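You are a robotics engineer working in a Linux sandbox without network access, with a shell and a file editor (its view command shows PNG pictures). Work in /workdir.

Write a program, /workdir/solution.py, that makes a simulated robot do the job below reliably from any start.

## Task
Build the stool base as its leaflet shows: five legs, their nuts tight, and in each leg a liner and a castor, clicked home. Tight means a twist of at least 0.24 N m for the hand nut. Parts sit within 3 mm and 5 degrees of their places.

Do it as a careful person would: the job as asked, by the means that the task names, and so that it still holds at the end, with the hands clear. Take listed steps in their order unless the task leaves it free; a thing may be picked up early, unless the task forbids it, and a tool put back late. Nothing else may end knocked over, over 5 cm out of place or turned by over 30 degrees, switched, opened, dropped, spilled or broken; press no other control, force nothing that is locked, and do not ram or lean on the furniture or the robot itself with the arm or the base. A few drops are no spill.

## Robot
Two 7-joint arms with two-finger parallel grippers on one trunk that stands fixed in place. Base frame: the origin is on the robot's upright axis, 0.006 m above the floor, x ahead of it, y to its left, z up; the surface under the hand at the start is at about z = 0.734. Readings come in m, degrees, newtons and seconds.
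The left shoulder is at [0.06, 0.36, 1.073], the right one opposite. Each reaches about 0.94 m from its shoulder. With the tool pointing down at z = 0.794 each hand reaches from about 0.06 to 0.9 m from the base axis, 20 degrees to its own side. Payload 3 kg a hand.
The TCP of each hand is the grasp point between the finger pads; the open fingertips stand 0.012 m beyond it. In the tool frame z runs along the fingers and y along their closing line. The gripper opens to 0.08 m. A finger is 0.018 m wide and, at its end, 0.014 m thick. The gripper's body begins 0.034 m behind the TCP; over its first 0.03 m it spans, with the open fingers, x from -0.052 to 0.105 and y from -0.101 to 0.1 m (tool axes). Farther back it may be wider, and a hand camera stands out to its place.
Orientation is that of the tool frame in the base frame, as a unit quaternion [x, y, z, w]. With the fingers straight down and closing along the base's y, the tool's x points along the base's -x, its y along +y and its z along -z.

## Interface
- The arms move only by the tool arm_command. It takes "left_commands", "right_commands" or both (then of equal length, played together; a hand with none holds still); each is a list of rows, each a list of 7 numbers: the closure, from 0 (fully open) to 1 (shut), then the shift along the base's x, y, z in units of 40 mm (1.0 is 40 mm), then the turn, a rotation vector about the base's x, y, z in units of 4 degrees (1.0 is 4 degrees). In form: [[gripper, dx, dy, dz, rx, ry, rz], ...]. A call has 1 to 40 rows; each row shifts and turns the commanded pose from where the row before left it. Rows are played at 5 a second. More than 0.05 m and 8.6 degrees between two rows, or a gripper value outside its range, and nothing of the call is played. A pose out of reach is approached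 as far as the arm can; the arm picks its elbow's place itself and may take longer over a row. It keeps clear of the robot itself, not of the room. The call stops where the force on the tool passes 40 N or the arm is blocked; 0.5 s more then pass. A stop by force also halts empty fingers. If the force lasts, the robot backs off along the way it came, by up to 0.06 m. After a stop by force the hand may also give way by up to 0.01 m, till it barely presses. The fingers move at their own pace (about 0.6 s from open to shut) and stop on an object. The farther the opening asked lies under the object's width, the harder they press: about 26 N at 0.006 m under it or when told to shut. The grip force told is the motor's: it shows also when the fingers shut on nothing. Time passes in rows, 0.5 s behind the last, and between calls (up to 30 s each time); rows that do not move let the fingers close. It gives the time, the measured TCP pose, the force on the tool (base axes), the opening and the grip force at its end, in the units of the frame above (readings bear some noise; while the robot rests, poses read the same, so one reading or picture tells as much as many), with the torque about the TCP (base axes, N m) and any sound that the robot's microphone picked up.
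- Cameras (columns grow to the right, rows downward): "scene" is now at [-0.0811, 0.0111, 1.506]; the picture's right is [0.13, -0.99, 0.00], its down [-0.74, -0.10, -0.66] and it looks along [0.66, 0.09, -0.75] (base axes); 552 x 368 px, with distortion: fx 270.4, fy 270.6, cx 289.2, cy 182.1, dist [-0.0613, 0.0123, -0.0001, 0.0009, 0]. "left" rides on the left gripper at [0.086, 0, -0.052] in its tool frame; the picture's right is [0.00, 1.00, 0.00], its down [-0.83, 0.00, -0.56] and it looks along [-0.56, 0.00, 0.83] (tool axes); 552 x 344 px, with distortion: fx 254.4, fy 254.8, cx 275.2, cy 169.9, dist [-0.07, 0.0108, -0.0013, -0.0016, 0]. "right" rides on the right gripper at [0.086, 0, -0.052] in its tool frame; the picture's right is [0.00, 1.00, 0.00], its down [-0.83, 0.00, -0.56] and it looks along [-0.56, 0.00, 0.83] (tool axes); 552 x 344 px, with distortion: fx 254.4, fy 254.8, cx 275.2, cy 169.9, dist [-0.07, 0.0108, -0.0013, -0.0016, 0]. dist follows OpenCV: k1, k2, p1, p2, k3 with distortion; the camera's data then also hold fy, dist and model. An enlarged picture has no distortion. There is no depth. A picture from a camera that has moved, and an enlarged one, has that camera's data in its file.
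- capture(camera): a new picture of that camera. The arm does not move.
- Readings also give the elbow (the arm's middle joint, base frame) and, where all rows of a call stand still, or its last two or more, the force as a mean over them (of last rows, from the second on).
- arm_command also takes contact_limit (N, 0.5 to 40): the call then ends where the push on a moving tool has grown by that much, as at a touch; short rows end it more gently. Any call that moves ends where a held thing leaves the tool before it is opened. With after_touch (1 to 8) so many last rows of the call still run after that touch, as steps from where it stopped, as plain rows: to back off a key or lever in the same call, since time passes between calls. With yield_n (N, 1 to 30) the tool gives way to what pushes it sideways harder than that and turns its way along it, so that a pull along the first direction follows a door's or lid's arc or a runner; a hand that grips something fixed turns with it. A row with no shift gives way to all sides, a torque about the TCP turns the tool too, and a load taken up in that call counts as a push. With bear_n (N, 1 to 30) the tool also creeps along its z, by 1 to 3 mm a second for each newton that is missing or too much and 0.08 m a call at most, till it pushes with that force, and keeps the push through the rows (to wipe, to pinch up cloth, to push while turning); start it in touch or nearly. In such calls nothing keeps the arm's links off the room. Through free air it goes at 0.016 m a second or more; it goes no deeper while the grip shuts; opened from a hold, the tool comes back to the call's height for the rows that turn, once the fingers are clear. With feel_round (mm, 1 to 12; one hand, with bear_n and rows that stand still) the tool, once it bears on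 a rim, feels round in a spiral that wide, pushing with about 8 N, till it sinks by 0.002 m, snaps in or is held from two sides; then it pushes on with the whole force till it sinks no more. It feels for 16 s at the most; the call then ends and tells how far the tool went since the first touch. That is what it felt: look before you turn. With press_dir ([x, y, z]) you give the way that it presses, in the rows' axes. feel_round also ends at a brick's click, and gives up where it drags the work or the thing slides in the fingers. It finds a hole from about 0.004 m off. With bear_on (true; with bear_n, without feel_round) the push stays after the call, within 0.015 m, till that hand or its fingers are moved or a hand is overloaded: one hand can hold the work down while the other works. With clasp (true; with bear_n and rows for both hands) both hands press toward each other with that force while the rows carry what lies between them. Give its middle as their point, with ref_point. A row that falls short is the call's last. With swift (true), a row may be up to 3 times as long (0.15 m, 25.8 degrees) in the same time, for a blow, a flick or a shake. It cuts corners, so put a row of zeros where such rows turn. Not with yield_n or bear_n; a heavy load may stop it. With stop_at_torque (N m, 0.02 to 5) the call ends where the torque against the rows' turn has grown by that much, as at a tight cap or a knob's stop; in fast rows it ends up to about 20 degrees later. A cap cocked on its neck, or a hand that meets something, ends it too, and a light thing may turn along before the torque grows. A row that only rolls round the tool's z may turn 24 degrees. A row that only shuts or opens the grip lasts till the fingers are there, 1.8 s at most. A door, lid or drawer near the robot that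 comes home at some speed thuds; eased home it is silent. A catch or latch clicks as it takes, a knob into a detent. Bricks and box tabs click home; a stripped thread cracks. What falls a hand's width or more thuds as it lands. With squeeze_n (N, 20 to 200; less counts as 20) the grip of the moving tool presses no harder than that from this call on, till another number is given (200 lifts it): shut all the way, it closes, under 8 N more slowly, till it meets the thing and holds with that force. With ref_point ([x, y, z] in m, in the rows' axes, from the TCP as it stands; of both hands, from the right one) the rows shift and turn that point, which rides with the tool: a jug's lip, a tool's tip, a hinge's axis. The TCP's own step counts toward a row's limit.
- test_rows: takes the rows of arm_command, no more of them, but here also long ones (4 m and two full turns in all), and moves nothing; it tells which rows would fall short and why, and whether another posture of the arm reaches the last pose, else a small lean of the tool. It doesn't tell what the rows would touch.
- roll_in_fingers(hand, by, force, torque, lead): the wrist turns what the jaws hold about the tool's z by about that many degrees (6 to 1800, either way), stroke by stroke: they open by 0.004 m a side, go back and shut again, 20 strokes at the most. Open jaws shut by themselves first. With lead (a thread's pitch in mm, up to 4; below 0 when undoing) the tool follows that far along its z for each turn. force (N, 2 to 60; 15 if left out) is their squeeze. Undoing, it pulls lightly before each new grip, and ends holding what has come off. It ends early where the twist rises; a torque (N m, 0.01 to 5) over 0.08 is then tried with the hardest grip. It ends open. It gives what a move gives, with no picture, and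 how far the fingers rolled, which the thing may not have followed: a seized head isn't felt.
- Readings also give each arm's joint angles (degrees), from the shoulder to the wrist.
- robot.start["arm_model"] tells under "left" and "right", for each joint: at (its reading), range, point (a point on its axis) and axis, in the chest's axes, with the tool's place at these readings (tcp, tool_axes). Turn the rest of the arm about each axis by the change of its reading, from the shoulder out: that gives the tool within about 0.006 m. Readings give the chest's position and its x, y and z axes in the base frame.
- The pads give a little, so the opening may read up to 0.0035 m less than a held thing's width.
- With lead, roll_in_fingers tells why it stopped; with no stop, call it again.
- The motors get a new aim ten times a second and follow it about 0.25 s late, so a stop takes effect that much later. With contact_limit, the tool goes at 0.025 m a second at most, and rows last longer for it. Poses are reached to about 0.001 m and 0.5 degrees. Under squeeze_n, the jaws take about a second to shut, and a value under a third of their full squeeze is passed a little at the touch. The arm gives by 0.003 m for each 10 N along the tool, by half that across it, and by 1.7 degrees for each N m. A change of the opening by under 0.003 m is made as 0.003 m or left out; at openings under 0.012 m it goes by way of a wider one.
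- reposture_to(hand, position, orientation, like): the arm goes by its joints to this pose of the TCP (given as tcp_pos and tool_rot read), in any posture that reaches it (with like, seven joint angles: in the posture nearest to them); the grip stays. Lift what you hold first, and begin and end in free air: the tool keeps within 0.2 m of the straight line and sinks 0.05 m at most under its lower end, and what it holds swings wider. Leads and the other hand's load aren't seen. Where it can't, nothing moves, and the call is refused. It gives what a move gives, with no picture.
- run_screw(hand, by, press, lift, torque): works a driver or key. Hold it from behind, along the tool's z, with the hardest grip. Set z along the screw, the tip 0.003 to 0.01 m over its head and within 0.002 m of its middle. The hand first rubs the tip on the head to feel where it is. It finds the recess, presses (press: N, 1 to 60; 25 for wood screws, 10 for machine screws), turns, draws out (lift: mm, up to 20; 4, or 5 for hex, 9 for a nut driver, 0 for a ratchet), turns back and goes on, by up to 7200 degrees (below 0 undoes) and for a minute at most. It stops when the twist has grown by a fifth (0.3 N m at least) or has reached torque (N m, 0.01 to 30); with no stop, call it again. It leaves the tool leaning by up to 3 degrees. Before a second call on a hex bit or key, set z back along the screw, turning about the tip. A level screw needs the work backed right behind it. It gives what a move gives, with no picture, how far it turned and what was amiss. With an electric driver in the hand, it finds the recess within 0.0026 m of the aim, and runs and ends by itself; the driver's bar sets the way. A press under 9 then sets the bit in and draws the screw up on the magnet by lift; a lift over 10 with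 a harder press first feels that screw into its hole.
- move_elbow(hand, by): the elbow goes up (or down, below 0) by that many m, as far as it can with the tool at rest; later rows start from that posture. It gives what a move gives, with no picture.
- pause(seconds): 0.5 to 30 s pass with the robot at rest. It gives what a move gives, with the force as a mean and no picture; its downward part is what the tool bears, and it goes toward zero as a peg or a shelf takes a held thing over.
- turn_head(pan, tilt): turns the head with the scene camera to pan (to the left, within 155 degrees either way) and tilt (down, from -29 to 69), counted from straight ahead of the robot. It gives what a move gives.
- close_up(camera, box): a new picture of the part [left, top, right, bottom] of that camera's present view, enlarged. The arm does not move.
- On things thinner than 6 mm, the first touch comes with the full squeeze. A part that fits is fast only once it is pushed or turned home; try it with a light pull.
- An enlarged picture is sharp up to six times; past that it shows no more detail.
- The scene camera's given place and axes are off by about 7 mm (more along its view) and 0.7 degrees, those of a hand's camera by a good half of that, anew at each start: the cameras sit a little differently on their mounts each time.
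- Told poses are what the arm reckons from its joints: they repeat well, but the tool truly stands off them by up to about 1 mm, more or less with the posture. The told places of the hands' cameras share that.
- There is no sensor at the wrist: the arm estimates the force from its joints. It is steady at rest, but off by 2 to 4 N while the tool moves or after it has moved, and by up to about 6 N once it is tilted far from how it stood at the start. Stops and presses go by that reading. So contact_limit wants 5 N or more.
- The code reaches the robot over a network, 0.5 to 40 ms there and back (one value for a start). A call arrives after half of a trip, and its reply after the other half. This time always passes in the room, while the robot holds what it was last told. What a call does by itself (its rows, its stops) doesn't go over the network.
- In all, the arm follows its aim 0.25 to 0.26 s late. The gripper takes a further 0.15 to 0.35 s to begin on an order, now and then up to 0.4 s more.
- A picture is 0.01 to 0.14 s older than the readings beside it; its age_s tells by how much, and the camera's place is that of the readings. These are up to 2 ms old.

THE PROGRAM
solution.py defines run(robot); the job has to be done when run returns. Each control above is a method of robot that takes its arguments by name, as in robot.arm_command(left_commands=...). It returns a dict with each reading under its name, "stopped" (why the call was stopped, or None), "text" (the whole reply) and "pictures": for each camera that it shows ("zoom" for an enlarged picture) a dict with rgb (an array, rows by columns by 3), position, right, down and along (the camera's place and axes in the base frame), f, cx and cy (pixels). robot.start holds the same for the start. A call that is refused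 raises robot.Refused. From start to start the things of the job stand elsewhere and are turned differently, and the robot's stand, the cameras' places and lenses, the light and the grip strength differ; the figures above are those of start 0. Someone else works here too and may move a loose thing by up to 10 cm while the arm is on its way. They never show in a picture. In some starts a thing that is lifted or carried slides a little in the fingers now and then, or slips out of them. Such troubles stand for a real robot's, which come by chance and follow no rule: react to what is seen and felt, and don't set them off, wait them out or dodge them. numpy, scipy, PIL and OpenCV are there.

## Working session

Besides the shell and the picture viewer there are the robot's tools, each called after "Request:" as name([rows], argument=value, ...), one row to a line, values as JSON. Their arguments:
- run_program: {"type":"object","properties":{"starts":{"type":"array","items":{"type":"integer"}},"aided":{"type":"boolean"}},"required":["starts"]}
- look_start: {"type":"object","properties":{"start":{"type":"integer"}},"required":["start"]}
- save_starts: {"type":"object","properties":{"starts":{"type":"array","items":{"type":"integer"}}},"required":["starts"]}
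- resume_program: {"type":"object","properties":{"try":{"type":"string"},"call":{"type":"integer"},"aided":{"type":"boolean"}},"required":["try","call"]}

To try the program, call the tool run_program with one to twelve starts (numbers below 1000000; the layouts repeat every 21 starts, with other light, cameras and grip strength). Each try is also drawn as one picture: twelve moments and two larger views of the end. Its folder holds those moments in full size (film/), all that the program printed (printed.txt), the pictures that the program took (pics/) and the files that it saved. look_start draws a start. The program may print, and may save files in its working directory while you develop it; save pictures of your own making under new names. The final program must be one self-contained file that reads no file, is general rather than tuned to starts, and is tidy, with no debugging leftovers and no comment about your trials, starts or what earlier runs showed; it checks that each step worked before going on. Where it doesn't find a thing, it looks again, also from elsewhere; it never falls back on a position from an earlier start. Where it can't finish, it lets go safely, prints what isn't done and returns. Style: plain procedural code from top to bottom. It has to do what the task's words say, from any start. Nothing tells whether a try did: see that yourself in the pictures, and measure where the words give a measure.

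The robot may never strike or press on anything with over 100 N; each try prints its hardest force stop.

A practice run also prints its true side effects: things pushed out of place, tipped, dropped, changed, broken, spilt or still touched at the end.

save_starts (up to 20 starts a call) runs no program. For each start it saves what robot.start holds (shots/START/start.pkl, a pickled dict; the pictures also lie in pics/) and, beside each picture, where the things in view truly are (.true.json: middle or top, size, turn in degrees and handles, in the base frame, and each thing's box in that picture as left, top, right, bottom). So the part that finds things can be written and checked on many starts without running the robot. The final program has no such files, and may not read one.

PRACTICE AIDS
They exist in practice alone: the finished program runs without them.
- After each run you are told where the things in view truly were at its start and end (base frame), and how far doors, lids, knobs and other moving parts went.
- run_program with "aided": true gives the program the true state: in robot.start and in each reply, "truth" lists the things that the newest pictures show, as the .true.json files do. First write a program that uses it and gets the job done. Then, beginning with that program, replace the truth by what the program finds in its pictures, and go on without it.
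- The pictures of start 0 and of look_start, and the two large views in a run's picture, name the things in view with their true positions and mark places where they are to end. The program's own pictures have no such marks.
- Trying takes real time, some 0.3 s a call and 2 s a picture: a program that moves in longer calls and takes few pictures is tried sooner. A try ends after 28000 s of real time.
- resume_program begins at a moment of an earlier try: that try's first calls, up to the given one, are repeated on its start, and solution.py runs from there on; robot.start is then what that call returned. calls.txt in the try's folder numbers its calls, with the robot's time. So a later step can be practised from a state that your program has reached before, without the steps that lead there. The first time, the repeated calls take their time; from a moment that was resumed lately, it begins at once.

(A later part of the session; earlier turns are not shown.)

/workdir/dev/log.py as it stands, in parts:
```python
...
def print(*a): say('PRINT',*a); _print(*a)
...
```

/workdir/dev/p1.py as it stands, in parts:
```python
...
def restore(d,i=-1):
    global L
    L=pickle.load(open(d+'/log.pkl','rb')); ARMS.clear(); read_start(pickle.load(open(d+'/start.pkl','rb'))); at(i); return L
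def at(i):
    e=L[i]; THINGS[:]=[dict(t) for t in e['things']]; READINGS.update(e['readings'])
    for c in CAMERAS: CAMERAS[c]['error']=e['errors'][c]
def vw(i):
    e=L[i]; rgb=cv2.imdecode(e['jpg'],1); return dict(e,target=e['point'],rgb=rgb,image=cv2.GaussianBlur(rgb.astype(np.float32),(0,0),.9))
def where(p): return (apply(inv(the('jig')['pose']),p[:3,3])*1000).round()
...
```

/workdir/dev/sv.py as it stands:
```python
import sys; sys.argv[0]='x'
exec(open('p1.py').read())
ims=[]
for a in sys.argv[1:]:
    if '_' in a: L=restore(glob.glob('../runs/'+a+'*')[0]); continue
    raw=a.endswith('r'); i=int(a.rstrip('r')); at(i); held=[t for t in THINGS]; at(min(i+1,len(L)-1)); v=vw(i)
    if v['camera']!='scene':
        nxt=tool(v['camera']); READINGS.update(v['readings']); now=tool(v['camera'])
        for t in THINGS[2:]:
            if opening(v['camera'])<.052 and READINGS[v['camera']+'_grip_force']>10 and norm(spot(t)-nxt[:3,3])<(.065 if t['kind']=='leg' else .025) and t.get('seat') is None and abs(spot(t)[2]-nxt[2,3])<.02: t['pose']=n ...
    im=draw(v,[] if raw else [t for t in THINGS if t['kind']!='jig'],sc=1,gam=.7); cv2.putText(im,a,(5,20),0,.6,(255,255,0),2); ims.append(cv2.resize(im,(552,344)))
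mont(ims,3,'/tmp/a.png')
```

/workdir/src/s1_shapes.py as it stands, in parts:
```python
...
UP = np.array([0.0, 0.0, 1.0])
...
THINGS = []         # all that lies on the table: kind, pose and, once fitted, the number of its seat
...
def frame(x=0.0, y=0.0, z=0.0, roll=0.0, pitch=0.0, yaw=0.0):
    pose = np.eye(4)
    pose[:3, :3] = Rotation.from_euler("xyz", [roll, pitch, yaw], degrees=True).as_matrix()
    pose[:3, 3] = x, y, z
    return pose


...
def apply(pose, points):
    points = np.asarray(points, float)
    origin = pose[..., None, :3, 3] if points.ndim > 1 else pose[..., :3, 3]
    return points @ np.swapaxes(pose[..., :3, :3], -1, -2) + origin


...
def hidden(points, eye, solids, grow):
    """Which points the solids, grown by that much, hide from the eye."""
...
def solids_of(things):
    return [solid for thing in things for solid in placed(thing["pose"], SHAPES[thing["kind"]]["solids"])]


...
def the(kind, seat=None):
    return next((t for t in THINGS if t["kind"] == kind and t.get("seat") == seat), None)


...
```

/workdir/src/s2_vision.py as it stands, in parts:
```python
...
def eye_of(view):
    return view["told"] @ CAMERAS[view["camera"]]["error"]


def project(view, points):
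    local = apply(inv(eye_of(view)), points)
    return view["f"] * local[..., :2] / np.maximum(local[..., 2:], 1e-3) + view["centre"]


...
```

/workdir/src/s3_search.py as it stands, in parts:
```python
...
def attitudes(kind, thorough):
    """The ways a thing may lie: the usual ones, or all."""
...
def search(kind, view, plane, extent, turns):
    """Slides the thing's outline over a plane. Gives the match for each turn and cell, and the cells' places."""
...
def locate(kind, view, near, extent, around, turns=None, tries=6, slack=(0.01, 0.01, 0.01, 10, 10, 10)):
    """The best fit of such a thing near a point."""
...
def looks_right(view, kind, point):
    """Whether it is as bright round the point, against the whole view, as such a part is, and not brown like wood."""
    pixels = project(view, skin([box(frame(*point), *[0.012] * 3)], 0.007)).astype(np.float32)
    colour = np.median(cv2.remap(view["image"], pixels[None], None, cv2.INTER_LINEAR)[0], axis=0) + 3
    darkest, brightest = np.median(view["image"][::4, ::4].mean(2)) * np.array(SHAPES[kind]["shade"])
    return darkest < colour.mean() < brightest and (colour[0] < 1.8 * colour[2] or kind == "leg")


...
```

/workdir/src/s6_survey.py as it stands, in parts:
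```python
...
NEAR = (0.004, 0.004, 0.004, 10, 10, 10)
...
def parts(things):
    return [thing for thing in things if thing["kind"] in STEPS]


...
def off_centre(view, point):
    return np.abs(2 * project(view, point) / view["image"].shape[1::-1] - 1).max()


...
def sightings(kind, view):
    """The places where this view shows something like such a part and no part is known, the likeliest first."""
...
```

```bash
cd /workdir/dev; for r in 3020 3027 3028 3030; do ./o 028_start$r "inspect.* nut" | tail -1; done; ./o 028_start3025 "inspect.* liner" | tail -12 | cut -c1-110;  python3 sv.py 028_start3030 $(./o 028_start3030 "inspect.* nut .-111" | head -1 | sed 's/.*inspect v\([0-9]*\).*/\1/' | awk '{print $1"r",$1+1"r"}') 028_start3027 $(./o 028_start3027 "inspect.* nut .-93" | head -1 | sed 's/.*inspect v\([0-9]*\).*/\1/' | awk '{print $1"r",$1+1"r"}') 028_start3028 $(./o 028_start3028 "inspect.* nut .-16 13" | head -1 | sed 's/.*inspect v\([0-9]*\).*/\1/' | awk '{print $1"r",$1+1"r"}')
```

```text
#1374 inspect v333 nut [-89 118 4] 0.47>0.45 moved 1 seat None err [0.8 0.5 -4.6] tilt 0/180
#1242 inspect v297 nut [-93 239 11] 0.57>0.57 moved 0 seat None err [0 0.3 0.3] tilt 23/23
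#1604 inspect v355 nut [-16 137 4] 0.45>0.42 moved 0 seat None err [0.5 -0.5 -5.2] tilt 0/180
#1225 inspect v326 nut [-111 167 4] 0.41>0.42 moved 0 seat None err [0.3 0 -4.8] tilt 0/180
#1928 inspect v438 liner [-219 6 53] 0.00>0.22 moved 7 seat None GONE err [-137.8 211.9 1.6] tilt 36/0
#1955 inspect v452 liner [-196 -15 45] 0.00>0.26 moved 25 seat None GONE err [-116.4 186.4 1] tilt 98/0
#1959 inspect v454 liner [171 -130 54] 0.59>0.30 moved 10 seat None GONE err [-0.4 0.4 1.4] tilt 23/0
#1986 inspect v468 liner [-218 8 57] 0.00>0.16 moved 9 seat None GONE err [-136.3 212.8 6.5] tilt 47/0
#1990 inspect v470 liner [-304 -205 0] 0.51>0.23 moved 25 seat None GONE err [-235.9 17.5 -49] tilt 65/0
#1997 inspect v472 liner [133 -151 76] 0.59>0.35 moved 41 seat None GONE err [-44.6 -26.6 25.6] tilt 54/0
#2026 inspect v486 liner [-203 -17 33] 0.00>0.54 moved 31 seat None err [-122 200 -11.6] tilt 98/0
#2039 inspect v494 liner [-197 -11 26] 0.54>0.44 moved 11 seat None GONE err [-116.1 205 -14.4] tilt 124/0
#2043 inspect v496 liner [171 -130 54] 0.60>0.31 moved 11 seat None GONE err [-0.2 0.9 1] tilt 25/0
#2276 inspect v547 liner [351 70 -40] 0.43>0.50 moved 63 seat None GONE err [165.9 -62.8 -91.3] tilt 49/1
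#2280 inspect v549 liner [-218 -20 -9] 0.43>0.14 moved 30 seat None GONE err [-131.4 194.6 -53.2] tilt 102/0
#2305 inspect v557 liner [344 -75 -27] 0.47>0.46 moved 63 seat None GONE err [169.1 43.2 -77.8] tilt 45/0
```

View /tmp/a.png

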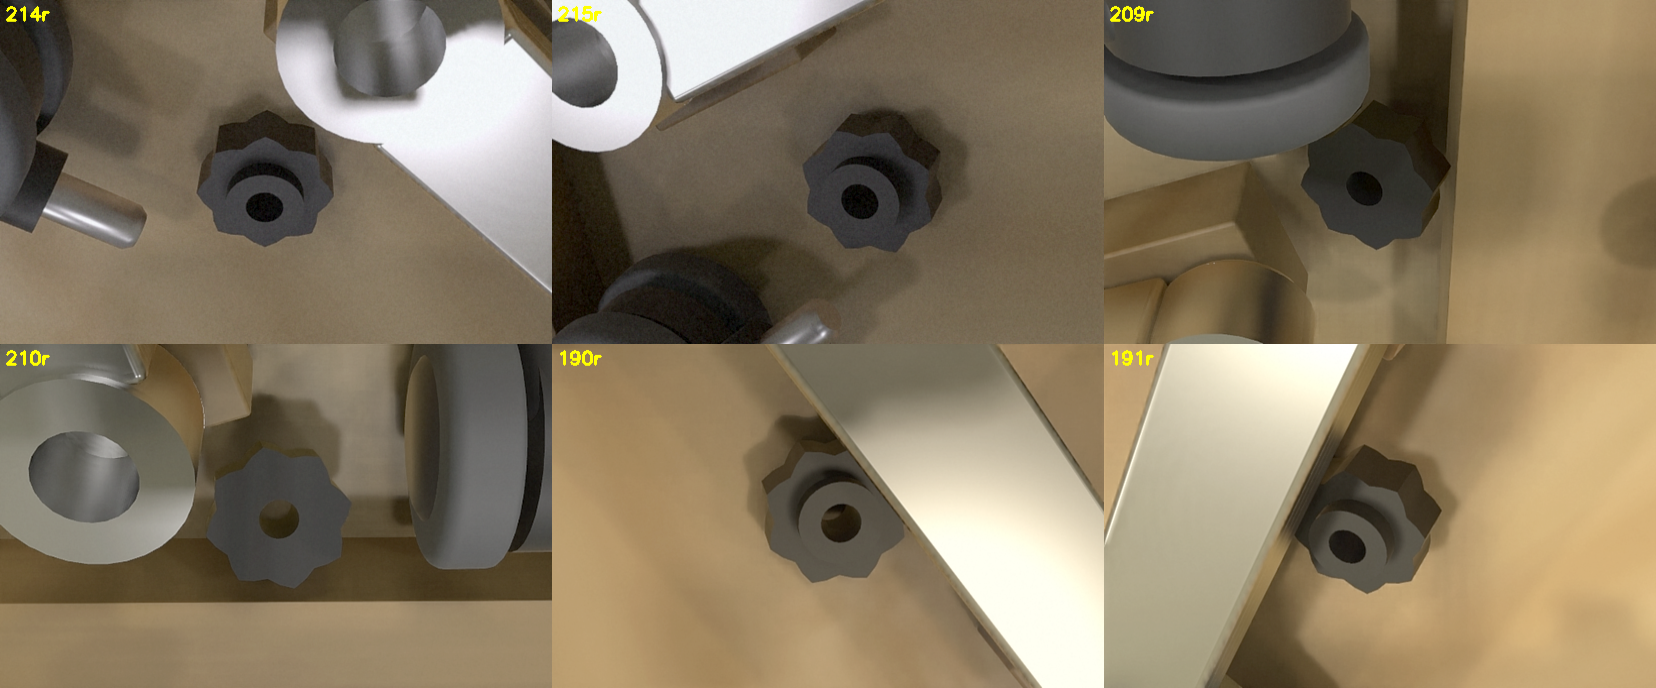

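```bash
cd /workdir/dev; cat > fv.py <<'E'
import sys,re; A=sys.argv[1:]; sys.argv=['x']
exec(open('p1.py').read())
# fv.py run x,y,z from_call n : the views that show this board point largest
out=[]
for r,p,c,n in zip(*[iter(A)]*4):
    L=restore(glob.glob('../runs/'+r+'*')[0]); P=apply(the('jig')['pose'],np.array(p.split(','),float)/1000); R={}
    for i,e in enumerate(L[:-1]):
        if e['call']<int(c): continue
        px=project(e,P); eye=eye_of(e)[:3,3]
        if 60<px[0]<490 and 50<px[1]<290: R.setdefault(tuple(np.round(eye*20)),[]).append((e['f']/norm(eye-P),i))
    out+=[r]+['%dr'%i for _,i in sorted([max(v) for v in R.values()])[::-1][:int(n)]]
print(*out)
E
a=$(python3 fv.py 028_start3016 1,-160,18 290 3 028_start3022 154,49,28 200 3 028_start3025 48,90,13 1165 3); echo $a; python3 sv.py $a
```

```text
028_start3016 500r 537r 801r 028_start3022 490r 213r 203r 028_start3025 206r 237r 561r
```

View /tmp/a.png

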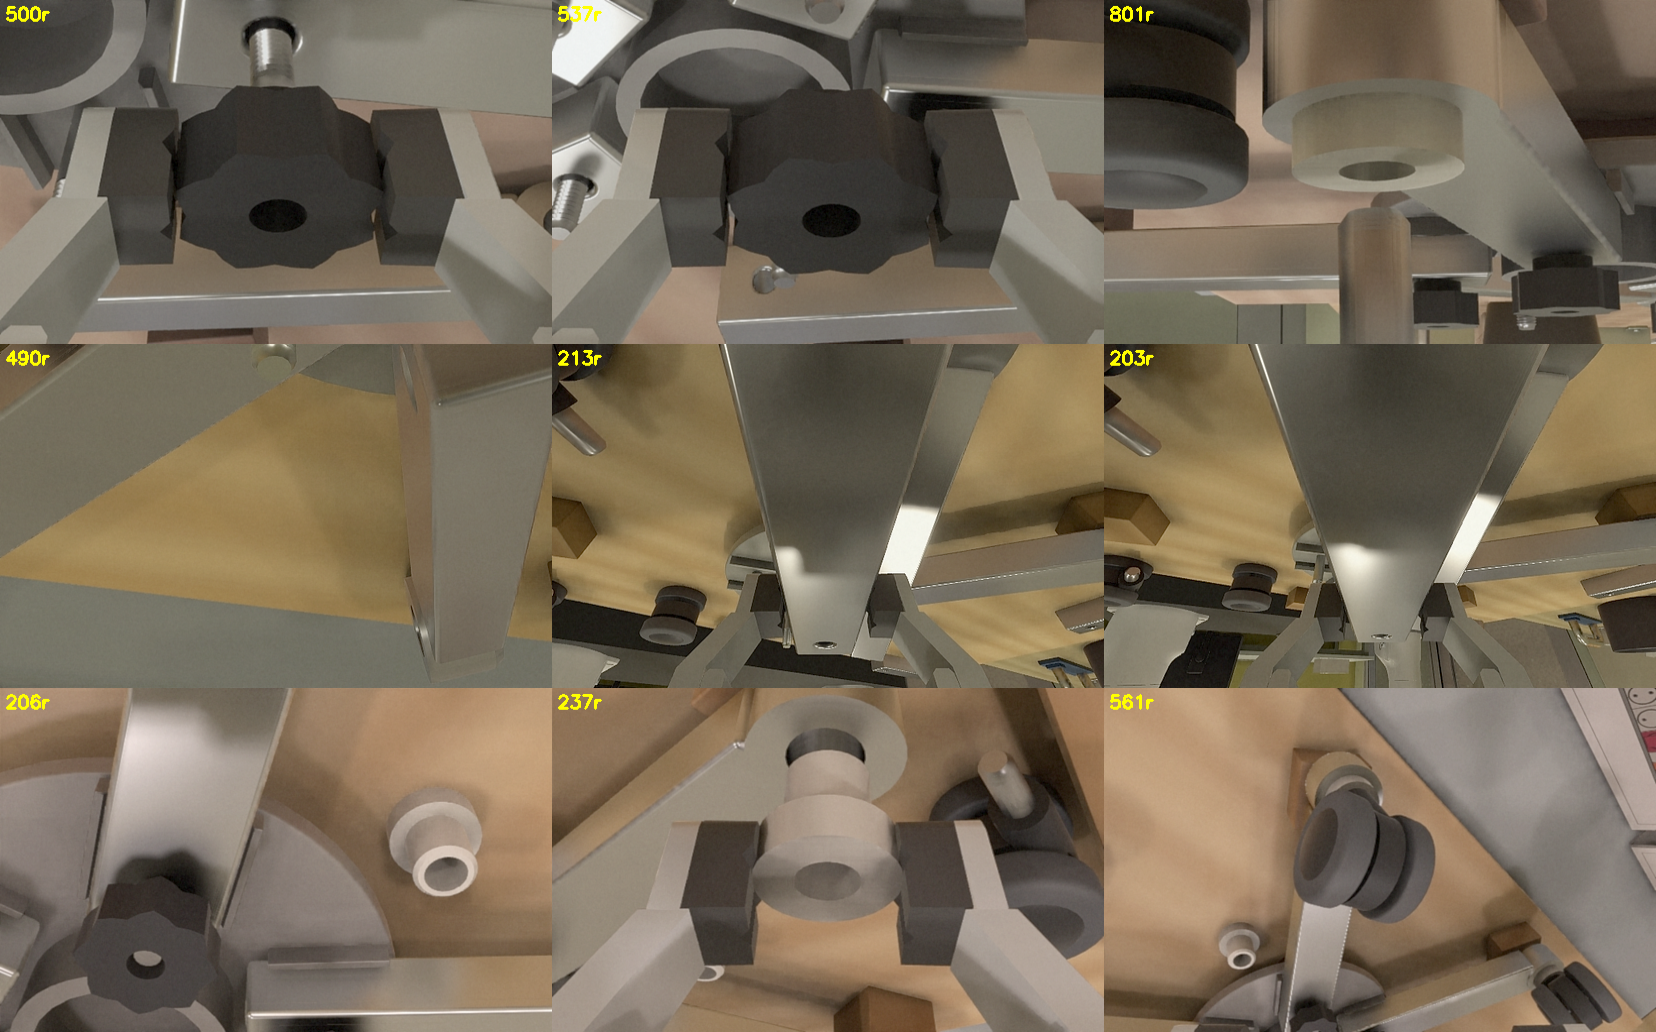

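```bash
cd /workdir/dev; ./o 028_start3025 | sed -n '/TESTDROP liner/,+14p' | cut -c1-130; cat > q.py <<'E'
import sys,re; sys.argv=['x']
exec(open('p1.py').read())
L=restore('../runs/028_start3025'); J=the('jig')['pose']; P=apply(J,(.048,.09,.004))
ids=[i for i,e in enumerate(L[:-1]) if e['call']>1165 and e['radius']>=.16][:12]; print(ids)
at(ids[-1])
for i in ids:
    v=vw(i)
    if off_centre(v,P)>1: continue
    match,places=search('liner',v,frame(*v['target']),.26,attitudes('liner',False)); best=match.max(0)
    px=project(v,places); near=norm(px-project(v,P),axis=-1)<8
    S=list(sightings('liner',v))
    print(i,v['camera'],'%.2f'%off_centre(v,P),'match %.2f'%best[near].max(),'top %.2f'%best.max(),looks_right(v,'liner',P),looks_right(v,'liner',P+.008*UP),hidden(P[None],eye_of(v)[:3,3],solids_of(parts(THINGS)),0),[k for k,s in enumerate(S) if norm(s-P)<.03],len(S))
    g=locate('liner',v,P,.012,THINGS,attitudes('liner',True),4,NEAR); print('   ',where(g['pose']),g['pose'][2,2].round(2),'%.2f'%g['score'],g['seen'])
E
python3 q.py
```

```text
#1162 TESTDROP liner [2 78 101]
#1164 PRINT liner 3: the liner has slipped out of the fingers
#1178 inspect v206 liner [14 59 63] 0.79>0.21 moved 34 seat None GONE err [-29.3 -27.2 44.9] tilt 52/180
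#1182 inspect v208 liner [101 -102 44] 0.47>0.31 moved 3 seat None GONE err [37.4 -199.5 25.7] tilt 55/180
#1189 inspect v210 liner [203 -65 6] 0.55>0.21 moved 7 seat None GONE err [138.6 -163.4 -9.8] tilt 69/180
#1203 PLAN liner 2 liner [-130 337 29] right cost 2.3 grip [0 1 12] 26 0 lean 30 cam+0.5 -> 2 lean 30 cam+0.5 5s
#1209 confirm v218 liner True 0.86 [0.1 -1.2 0 0 0 0] err [0.2 -0.6 -0.2] tilt 0/0
#1224 carry 557 mm 12 s [-0.1 0.4 0.4 -0.1 0.1 0.1]
#1225 hold v219 0.62 n127 [-0.5 0.6 0.3 -0.1 1 0] open 0.0236 err [0.7 -1.6 -0.2] tilt 1/1
#1226 sight v220 0.57 n86 [1.4 1.1 0.1 0]
#1228 hold v221 0.64 n127 [0 -0.2 -0.2 0 0 0] open 0.0236 err [0 -1 -0.9] tilt 0/1
#1229 sight v222 0.61 n135 [0 0.1 0.1 0]
#1260 push p10 short -1.4 from [-0.2 -0.1] end [0.1 -0.4 -1.4 0 -0.3 -0.2] F [3.8 -1.8 28.1] open 23.2 16:4 15:4 14:5 14:6 13:7 13
#1264 confirm v223 liner True 0.84 [-0.3 -0.4 0.1 0 0 0] err [-1 -1.6 -0.7] tilt 0/0
#1267 confirm v224 liner True 0.81 [-0.3 0.4 0 0 0 0] err [-1.3 -1.1 -0.8] tilt 0/0
[200, 201, 202, 203, 204, 205, 212, 213, 214, 215, 216, 217]
202 scene 0.64 match 0.44 top 0.63 True True [False] [] 11
    [49. 89.  3.] -1.0 0.51 201
203 scene 0.43 match 0.47 top 0.56 True True [False] [] 4
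    [50. 89.  3.] -1.0 0.57 200Traceback (most recent call last):
  File "/workdir/dev/q.py", line 12, in <module>
    print(i,v['camera'],'%.2f'%off_centre(v,P),'match %.2f'%best[near].max(),'top %.2f'%best.max(),looks_right(v,'liner',P),looks_right(v,'liner',P+.008*UP),hidden(P[None],eye_of(v)[:3,3],solids_of(parts(THINGS)),0),[k for k,s in enumerate(S) if norm(s-P)<.03],len(S))
                                                            ~~~~~~~~~~~~~~^^
    return umr_maximum(a, axis, None, out, keepdims, initial, where)
ValueError: zero-size array to reduction operation maximum which has no identity
```

```bash
cd /workdir; ls; wc -l src/*.py; cat src/s1_shapes.py src/s2_vision.py
```

```text
__pycache__
dev
mont.py
pics
runs
shots
solution.py
src
src_bak_024
start0
  267 src/s1_shapes.py
  149 src/s2_vision.py
  134 src/s3_search.py
  257 src/s4_arm.py
   49 src/s5_seats.py
  201 src/s6_survey.py
  244 src/s7_plan.py
  369 src/s8_skills.py
   76 src/s9_run.py
 1746 total
"""Builds the stool base: five legs, then five hand nuts, five liners and five castors.

The hub and the parts are found by fitting their shapes to the edges in the pictures. For each
seat the program looks over the table, plans a grasp that suits both the part and the seat (by way
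of a free spot where no single grasp does), measures the part in the hand, and feels it home.

Poses are 4 x 4 matrices in the base frame, lengths are in m and angles in degrees.
"""
from collections import Counter
from functools import lru_cache
from itertools import islice, product

import cv2
import numpy as np
from numpy.linalg import inv, norm
from scipy.spatial.transform import Rotation

HANDS = ("left", "right")
STEPS = ("leg", "nut", "liner", "castor")
UP = np.array([0.0, 0.0, 1.0])

READINGS = {}       # the robot's latest readings
SOUNDS = Counter()  # the clicks of castors going home and the pops of castors coming out
ARMS = {}           # for each hand: its kinematics, its commanded pose and what it holds
CAMERAS = {}        # for each camera: its lens, its mount and the error of that mount
THINGS = []         # all that lies on the table: kind, pose and, once fitted, the number of its seat
FAILED = []         # tool poses at which something went wrong; later plans shun them
SWEEPS = []         # the views taken in search of missing parts; later ones come from other sides
DECOYS = []         # what looked like a part, but was none at a close look


# ---------------------------------------------------------------- geometry

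def frame(x=0.0, y=0.0, z=0.0, roll=0.0, pitch=0.0, yaw=0.0):
    pose = np.eye(4)
    pose[:3, :3] = Rotation.from_euler("xyz", [roll, pitch, yaw], degrees=True).as_matrix()
    pose[:3, 3] = x, y, z
    return pose


def shifted(pose, shift):
    pose = pose.copy()
    pose[..., :3, 3] += shift
    return pose


def moved(pose, twist):
    """The pose shifted by twist[:3] and turned about its origin by twist[3:] (radians)."""
    pose = shifted(pose, twist[:3])
    pose[:3, :3] = Rotation.from_rotvec(twist[3:]).as_matrix() @ pose[:3, :3]
    return pose


def twist_to(start, end):
    turn = Rotation.from_matrix(end[..., :3, :3] @ np.swapaxes(start[..., :3, :3], -1, -2))
    return np.concatenate([end[..., :3, 3] - start[..., :3, 3], turn.as_rotvec()], -1)


def apply(pose, points):
    points = np.asarray(points, float)
    origin = pose[..., None, :3, 3] if points.ndim > 1 else pose[..., :3, 3]
    return points @ np.swapaxes(pose[..., :3, :3], -1, -2) + origin


def unit(vectors):
    return vectors / np.maximum(norm(vectors, axis=-1, keepdims=True), 1e-12)


def heading(vector):
    return np.degrees(np.arctan2(vector[..., 1], vector[..., 0]))


def box(pose, x, y, z):
    return pose, (x / 2, y / 2, z / 2, 0, 0)


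def rod(pose, radius, length, bevel=0.0):
    return pose, (radius, radius, length / 2, 1, bevel)


def pack(solids):
    """Boxes and rods as two arrays: frames, and rows of (half sizes, is round, bevel)."""
    return np.array([s[0] for s in solids]).reshape(-1, 4, 4), np.array([s[1] for s in solids]).reshape(-1, 5)


def placed(pose, solids):
    return [(pose @ place, size) for place, size in solids]


def distance(points, solids, limit=0.03):
    """How far each point is from the nearest solid, up to the limit; below zero inside."""
    flat = points.reshape(-1, 3)
    nearest, low, high = np.full(len(flat), limit), flat.min(0), flat.max(0)
    for place, (x, y, z, is_round, bevel) in solids:
        span = np.abs(place[:3, :3]) @ (x, y, z) + limit
        if (place[:3, 3] + span < low).any() or (place[:3, 3] - span > high).any():
            continue
        near = np.flatnonzero(flat[:, 2] < place[2, 3] + span[2])
        local = np.abs((flat[near] - place[:3, 3]) @ place[:3, :3]).T
        if is_round:
            over = np.array([np.hypot(local[0], local[1]) - x, local[2] - z]) + bevel
        else:
            over = local - [[x], [y], [z]]
        nearest[near] = np.minimum(nearest[near], norm(over.clip(0), axis=0) + over.max(0).clip(None, 0) - bevel)
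    return nearest.reshape(points.shape[:-1])


def hidden(points, eye, solids, grow):
    """Which points the solids, grown by that much, hide from the eye."""
    frames, sizes = pack(solids)
    half = (sizes[:, :3] - 0.3 * sizes[:, 4:] + grow)[:, None]
    start = (points - frames[:, None, :3, 3]) @ frames[:, :3, :3]
    ray = (eye - points) @ frames[:, :3, :3] + 1e-12
    enter = ((-np.sign(ray) * half - start) / ray).max(-1)
    leave = ((np.sign(ray) * half - start) / ray).min(-1)
    flat = (ray[..., :2] ** 2).sum(-1)
    middle = -(start * ray)[..., :2].sum(-1) / flat
    chord = middle ** 2 - ((start[..., :2] ** 2).sum(-1) - half[..., 0] ** 2) / flat
    chord = np.where(sizes[:, 3:4] > 0, np.sqrt(np.maximum(chord, 0)), np.inf)
    return (np.maximum(enter, middle - chord).clip(0, 1) < np.minimum(leave, middle + chord).clip(0, 1)).any(0)


def circle(pose, radius, pitch=0.002):
    """Points and tangents along a circle."""
    angle = np.linspace(0, 2 * np.pi, max(12, int(2 * np.pi * radius / pitch)), endpoint=False)
    radial = np.c_[np.cos(angle), np.sin(angle), 0 * angle]
    return np.c_[apply(pose, radius * radial), np.cross(UP, radial) @ pose[:3, :3].T]


def line(a, b, pitch=0.002):
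    """Points and tangents along a straight edge."""
    count = max(1, int(norm(b - a) / pitch))
    return np.c_[a + (b - a) * (np.arange(count)[:, None] + 0.5) / count, np.tile(unit(b - a), (count, 1))]


def sharp_edges(solids, pitch):
    edges = [np.zeros((0, 6))]
    for place, (x, y, z, is_round, bevel) in solids:
        if not is_round:
            corners = apply(place, list(product((-x, x), (-y, y), (-z, z))))
            edges += [line(corners[i], corners[i | b], pitch) for i in range(8) for b in (1, 2, 4) if not i & b]
        elif not bevel:
            edges += [circle(place @ frame(z=end), x, pitch) for end in (-z, z)]
    return np.vstack(edges)


def skin(solids, pitch):
    """Points spread over the surfaces of the solids."""
    points = []
    for place, (x, y, z, is_round, _) in solids:
        grid = np.array(list(product(*(np.linspace(-1, 1, int(2 * h / pitch) + 2 + is_round) for h in (x, y, z)))))
        grid = grid[np.abs(grid).max(1) == 1]
        if is_round:
            grid[:, :2] = unit(grid[:, :2]) * np.abs(grid[:, :2]).max(1, keepdims=True)
        points.append(apply(place, grid * (x, y, z)))
    return np.vstack(points)


# ---------------------------------------------------------------- the kit

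def shape(solids, marks=(), pitch=0.002, plain=True, **facts):
    """A thing's solids and its edges: those of the solids (if plain) and the marks, such as holes."""
    drawn = solids if plain else []
    return dict(solids=solids, rods=[s for s in drawn if s[1][3]], pitch=pitch,
                edges=np.vstack([sharp_edges(drawn, pitch), *marks]), **facts)


def leg_edges():
    """The top's edges only: the sides mirror the board and hardly show."""
    corners = np.array([(64, 15.3, 9), (-98, 15.3, 9), (-98, -15.3, 9), (64, -15.3, 9)]) / 1000
    return [line(a, b, pitch) for a, b, pitch in zip(corners, corners[1:], (0.003, 0.0015, 0.003))] + [
        circle(frame(0.08, 0, 0.012), 0.0179, 0.0015), circle(frame(0.08, 0, 0.012), 0.0087, 0.001),
        circle(frame(-0.08, 0, 0.009), 0.0049, 0.001)]


def nut_edges():
    rim = [apply(frame(yaw=22.5 * i), (0.0139 if i % 2 else 0.0161, 0, 0)) for i in range(17)]
    edges = [line(corner - 0.0085 * UP, corner + 0.0085 * UP, 0.005) for corner in rim[:16:2]]
    for z in (-0.0085, 0.0085):
        edges += [line(a + z * UP, b + z * UP) for a, b in zip(rim, rim[1:])] + [circle(frame(z=z), 0.0041, 0.001)]
    return edges


def pad_edges():
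    """Where the dark pads of the open fingers end, in the tool frame."""
    ends = np.array([[(9, 49.2, -3), (9, 49.2, 8)], [(9, 40, 9.8), (9, 48, 9.8)], [(7, 49.2, -4.5), (-7, 49.2, -4.5)]])
    return [line(*(pair * (0.001, side, 0.001)), 0.0001) for pair in ends for side in (-0.001, 0.001)]


# The jig's and the hub's origins lie on the hub's axis in the board's top, x away from the robot.
SPOKES = [frame(yaw=180 + 72 * k) for k in range(5)]
TABLE_Z = -0.012

# For the parts: the nose is the point that enters first, and it is home so deep below the seat's mouth.
# Higher than rim over its home it may still catch on an edge, and is pressed with no more than its touch (N).
# Rest is the origin's usual height over what it lies on, shade the range of its brightness against
# its surroundings, and least the score that a fit of it has to reach.
SHAPES = {
    "jig": shape(
        [box(frame(-0.015, -0.02, -0.006), 0.45, 0.92, 0.012), box(frame(-0.051, 0.3425, 0.012), 0.362, 0.175, 0.024)]
        + [box(spoke @ frame(0.205, 0, 0.012), 0.04, 0.04, 0.024) for spoke in SPOKES], pitch=0.008),
    "hub": shape(
        [rod(frame(z=0.02), 0.0798, 0.008), rod(frame(z=0.0341), 0.031, 0.0202)]
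        + [rod(spoke @ frame(0.055, 0, 0.042), 0.004, 0.036, 0.001) for spoke in SPOKES],
        [circle(frame(z=0.0442), 0.0246)], radius=0.085, grain=0.003),
    "pads": shape([], pad_edges(), radius=0.06),
    "leg": shape(
        [box(frame(-0.0155, 0, -0.0015), 0.166, 0.032, 0.021), rod(frame(0.08), 0.0183, 0.024)], leg_edges(),
        plain=False, radius=0.1, grain=0.0025, nose=(-0.08, 0, -0.012), depth=0.036, rim=0.006, touch=3.5,
        rest=0.012, shade=(0, 9), least=0.4),
    "nut": shape(
        [rod(frame(), 0.0139, 0.017)], nut_edges(), plain=False,
        radius=0.018, grain=0.0016, nose=(0, 0, -0.0085), depth=0.0065, rim=0.0035, touch=3.5,
        rest=0.0085, shade=(0, 0.85), least=0.42),
    "liner": shape(
        [rod(frame(), 0.013, 0.008), rod(frame(z=-0.012), 0.008, 0.016)],
        [circle(frame(z=z), 0.0056, 0.001) for z in (0.004, -0.02)],
        pitch=0.001, radius=0.021, grain=0.0016, nose=(0, 0, -0.02), depth=0.016, rim=0.013, touch=6.5,
        rest=0.006, shade=(0.85, 9), least=0.6),
    "castor": shape(
        [rod(frame(y=y, roll=90), 0.025, 0.013, 0.0028) for y in (-0.0157, 0.0157)]
        + [rod(frame(roll=90), 0.0214, 0.0154), rod(frame(-0.013, 0, -0.0155), 0.0092, 0.031),
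           rod(frame(-0.013, 0, -0.0414), 0.0052, 0.0208, 0.001)],
        [circle(frame(y=y, roll=90), 0.0159) for y in (-0.0224, 0.0224)],
        radius=0.055, grain=0.002, nose=(-0.013, 0, -0.0518), depth=0.0208, rim=0.008, touch=5,
        rest=0.025, shade=(0, 1.1), least=0.35),
}


def hand_solids(opening):
    """The gripper in its tool frame: the two fingers' tips and shafts, then body, camera and wrist."""
    sides = (-1, 1)
    return ([box(frame(0, s * (opening / 2 + 0.007), 0.002), 0.018, 0.014, 0.02) for s in sides]
            + [box(frame(0, s * (opening / 2 + 0.0135), -0.019, roll=s * 25), 0.02, 0.014, 0.032) for s in sides]
            + [box(frame(z=-0.044), 0.044, 0.202, 0.02), box(frame(z=-0.08), 0.064, 0.202, 0.052),
               box(frame(-0.0415, 0, -0.063), 0.023, 0.034, 0.038),
               box(frame(0.093, 0, -0.065, pitch=-34), 0.025, 0.042, 0.027),
               box(frame(0.058, 0, -0.085, pitch=-15), 0.06, 0.03, 0.02),
               rod(frame(z=-0.18), 0.046, 0.15), rod(frame(z=-0.13), 0.08, 0.04)])


def solids_of(things):
    return [solid for thing in things for solid in placed(thing["pose"], SHAPES[thing["kind"]]["solids"])]


def obstacles(*spared):
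    """The solids of the room (table, leaflets, side bench), of the hub's ribs and of all things but these."""
    room = [box(frame(z=TABLE_Z - 0.1), 2, 3, 0.2), box(frame(0.42, 0, 0.1), 0.2, 3, 0.36),
            box(frame(0, -0.85, 0), 0.8, 0.6, 0.24), rod(frame(z=0.0275), 0.079, 0.007)]
    return placed(the("jig")["pose"], room) + solids_of(others(*spared))


def others(*things):
    return [thing for thing in THINGS if not any(thing is t for t in things)]


def the(kind, seat=None):
    return next((t for t in THINGS if t["kind"] == kind and t.get("seat") == seat), None)


def loose(*kinds):
    return [t for t in THINGS if t["kind"] in kinds and t.get("seat") is None]


def spot(thing):
    return thing["pose"][:3, 3]


# ---------------------------------------------------------------- pictures and edges

def camera_pose(picture):
    pose = frame(*picture["position"])
    pose[:3, :3] = Rotation.from_matrix(np.array([picture[k] for k in ("right", "down", "along")]).T).as_matrix()
    return pose


def boost(colours):
    """The gain that makes an edge in the shade count about as much as one in the light."""
    return 8 / np.sqrt(np.maximum(colours.mean(-1), 0) + 8)


def make_view(camera, picture, screens=()):
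    """An enlarged picture made ready for fitting. Screens are solids that stand in its way."""
    image = cv2.GaussianBlur(picture["rgb"].astype(np.float32), (0, 0), 0.9)
    noise = np.median(norm(image[1:] - image[:-1], axis=2) * boost(image[1:]))
    return dict(camera=camera, told=camera_pose(picture), image=image, noise=noise, f=picture["f"],
                centre=np.array([picture["cx"], picture["cy"]]), screens=list(screens))


def eye_of(view):
    return view["told"] @ CAMERAS[view["camera"]]["error"]


def project(view, points):
    local = apply(inv(eye_of(view)), points)
    return view["f"] * local[..., :2] / np.maximum(local[..., 2:], 1e-3) + view["centre"]


def rays(view, pixels):
    return unit(np.c_[(pixels - view["centre"]) / view["f"], np.ones(len(pixels))]) @ eye_of(view)[:3, :3].T


def on_level(view, pixels, z):
    eye, ray = eye_of(view)[:3, 3], rays(view, pixels)
    return eye + ray * (z - eye[2]) / np.minimum(ray[:, 2:], -1e-3)


def in_picture(view, pixels, margin=4):
    return ((pixels > margin) & (pixels < np.array(view["image"].shape[1::-1]) - 1 - margin)).all(-1)


def outline(kind, eye):
    """Points and tangents of the edges that a thing shows to an eye, both in its own frame."""
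    model = SHAPES[kind]
    edges = [model["edges"]]
    for place, (radius, _, half, _, bevel) in model["rods"]:
        middle, axis = place[:3, 3], place[:3, 2] * (half - bevel)
        side = unit(np.cross(axis, eye - middle)) * radius
        for sign in (-1, 1):
            edges.append(line(middle + sign * side - axis, middle + sign * side + axis, model["pitch"]))
            if bevel:
                rim = circle(shifted(place, sign * axis), radius - bevel, model["pitch"])
                out = unit(np.cross(rim[:, 3:], eye - rim[:, :3]))
                out *= np.sign((out * (rim[:, :3] - middle - sign * axis)).sum(1, keepdims=True))
                rim[:, :3] += bevel * out
                edges.append(rim[sign * out @ place[:3, 2] > -0.02])
    edges = np.vstack(edges)
    return edges[~hidden(edges[:, :3], eye, model["solids"], -0.0001)]


def visible_edges(view, thing, screens):
    pose, eye = thing["pose"], eye_of(view)[:3, 3]
    edges = outline(thing["kind"], apply(inv(pose), eye))
    points, tangents = apply(pose, edges[:, :3]), edges[:, 3:] @ pose[:3, :3].T
    keep = in_picture(view, project(view, points)) & (np.abs((tangents * unit(points - eye)).sum(1)) < 0.95)
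    keep[keep] = ~hidden(points[keep], eye, screens, 0.001)
    return points[keep], tangents[keep]


def match_edges(view, points, tangents, reach):
    """Looks for each model edge within reach across it. Gives directions, gaps along them and weights."""
    eye = eye_of(view)[:3, 3]
    pixels = project(view, points)
    along = unit(project(view, points + 1e-4 * tangents) - pixels)
    across = along[:, ::-1] * (-1, 1)
    normals = unit(np.cross(points - eye, tangents))
    gain = ((project(view, points + 1e-4 * normals) - pixels) * across).sum(1) / 1e-4
    span = max(2.0, np.ceil(reach * np.median(np.abs(gain))))
    offsets = np.arange(-span - 1, span + 1.1, 0.5)
    grid = pixels[:, None] + across[:, None] * offsets[:, None]
    strips = [cv2.remap(view["image"], (grid + slide * along[:, None]).astype(np.float32), None, cv2.INTER_CUBIC,
                        borderMode=cv2.BORDER_REPLICATE) for slide in (-2, 0, 2)]
    profile = sum(strips) / 3
    slope = norm(profile[:, 2:] - profile[:, :-2], axis=2)
    before, here, after = slope[:, :-2], slope[:, 1:-1], slope[:, 2:]
    skew = norm(strips[2] - strips[0], axis=2)[:, 2:-2] / (4 * here + 1e-3)
    strength = np.maximum(here * boost(profile[:, 2:-2]) - 1.5 * view["noise"], 0)
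    strength = strength / (strength + 2) * (here >= before) * (here >= after) / (1 + (skew / (0.15 + 60 * reach)) ** 4)
    best = np.arange(len(points)), (strength * np.exp(-(offsets[2:-2] / span) ** 2)).argmax(1)
    peak = 0.25 * (before - after)[best] / np.minimum((before - 2 * here + after)[best], -1e-6)
    return normals, (offsets[2:-2][best[1]] + peak.clip(-0.5, 0.5)) / gain, strength[best], 1 / np.abs(gain)


def screens_for(view, thing, things):
    """The solids that may hide some of the thing in this view."""
    solids = solids_of([t for t in things if t is not thing])
    frames, sizes = pack(solids)
    sight = unit(spot(thing) - eye_of(view)[:3, 3])
    off = norm(np.cross(frames[:, :3, 3] - spot(thing), sight), axis=1) - norm(sizes[:, :3], axis=1)
    return view["screens"] + [s for s, o in zip(solids, off) if o < SHAPES[thing["kind"]].get("radius", 1)]


def fit(things, views, slack, around, reaches=(0.004, 0.003, 0.002, 0.001, 0.001), axes=np.eye(3), calibrate=()):
    """Moves the things till their edges lie on those in the views; the things around may hide them.

    Slack is how far each may be off at first: shifts and turns, along and about the axes. The mounts
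    of the cameras in calibrate are fitted too. Each thing gets a score, the share of its edges found,
    and the number of edge points seen.
    """
    first = [thing["pose"] for thing in things]
    size = 6 * (len(things) + len(calibrate))
    prior = np.diag(np.tile([0.005] * 3 + [0.01] * 3, size // 6) ** -2.0)
    for i, off in enumerate(np.broadcast_to(slack, (len(things), 6))):
        scale = np.kron(np.eye(2), axes) / np.r_[off[:3], np.radians(off[3:])]
        prior[6 * i:6 * i + 6, 6 * i:6 * i + 6] = scale @ scale.T
    screens = [[screens_for(view, thing, around) for view in views] for thing in things]
    for reach in reaches:
        rows = [np.zeros((0, size + 4))]
        for (i, thing), (j, view) in product(enumerate(things), enumerate(views)):
            points, tangents = visible_edges(view, thing, screens[i][j])
            if len(points) < 8 or thing.get("only_in", view) is not view:
                continue
            normals, gaps, strength, pixel = match_edges(view, points, tangents, reach)
            slopes = np.zeros((len(points), size // 6, 6))
            slopes[:, i] = np.c_[normals, np.cross(points - spot(thing), normals)]
            if view["camera"] in calibrate:
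                eye = eye_of(view)
                slopes[:, len(things) + calibrate.index(view["camera"])] = -np.c_[
                    normals @ eye[:3, :3], np.cross(points - eye[:3, 3], normals) @ eye[:3, :3]]
            blur = np.hypot(0.4 * pixel, 0.0002)
            rows.append(np.c_[slopes.reshape(-1, size), gaps, strength, blur, np.full(len(points), i)])
        rows = np.vstack(rows)
        slopes, (gaps, strength, blur, owner) = rows[:, :size], rows[:, size:].T
        drift = np.concatenate([twist_to(a, thing["pose"]) for a, thing in zip(first, things)]
                               + [twist_to(np.eye(4), CAMERAS[camera]["error"]) for camera in calibrate])
        step = np.zeros(size)
        for _ in range(6):
            weight = strength / (2 * blur) ** 2 / (1 + ((gaps - slopes @ step) / np.maximum(reach / 4, blur)) ** 2)
            step = np.linalg.solve((slopes.T * weight) @ slopes + prior, slopes.T @ (weight * gaps) - prior @ drift)
        found = strength * np.exp(-((gaps - slopes @ step) / (2.2 * blur)) ** 2)
        for i, (thing, twist) in enumerate(zip(things, step.reshape(-1, 6))):
            seen = np.sum(owner == i)
            thing.update(pose=moved(thing["pose"], twist), seen=seen, score=found[owner == i].sum() / (seen + 5))
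        for camera, twist in zip(calibrate, step.reshape(-1, 6)[len(things):]):
            CAMERAS[camera]["error"] = CAMERAS[camera]["error"] @ moved(np.eye(4), twist)
```

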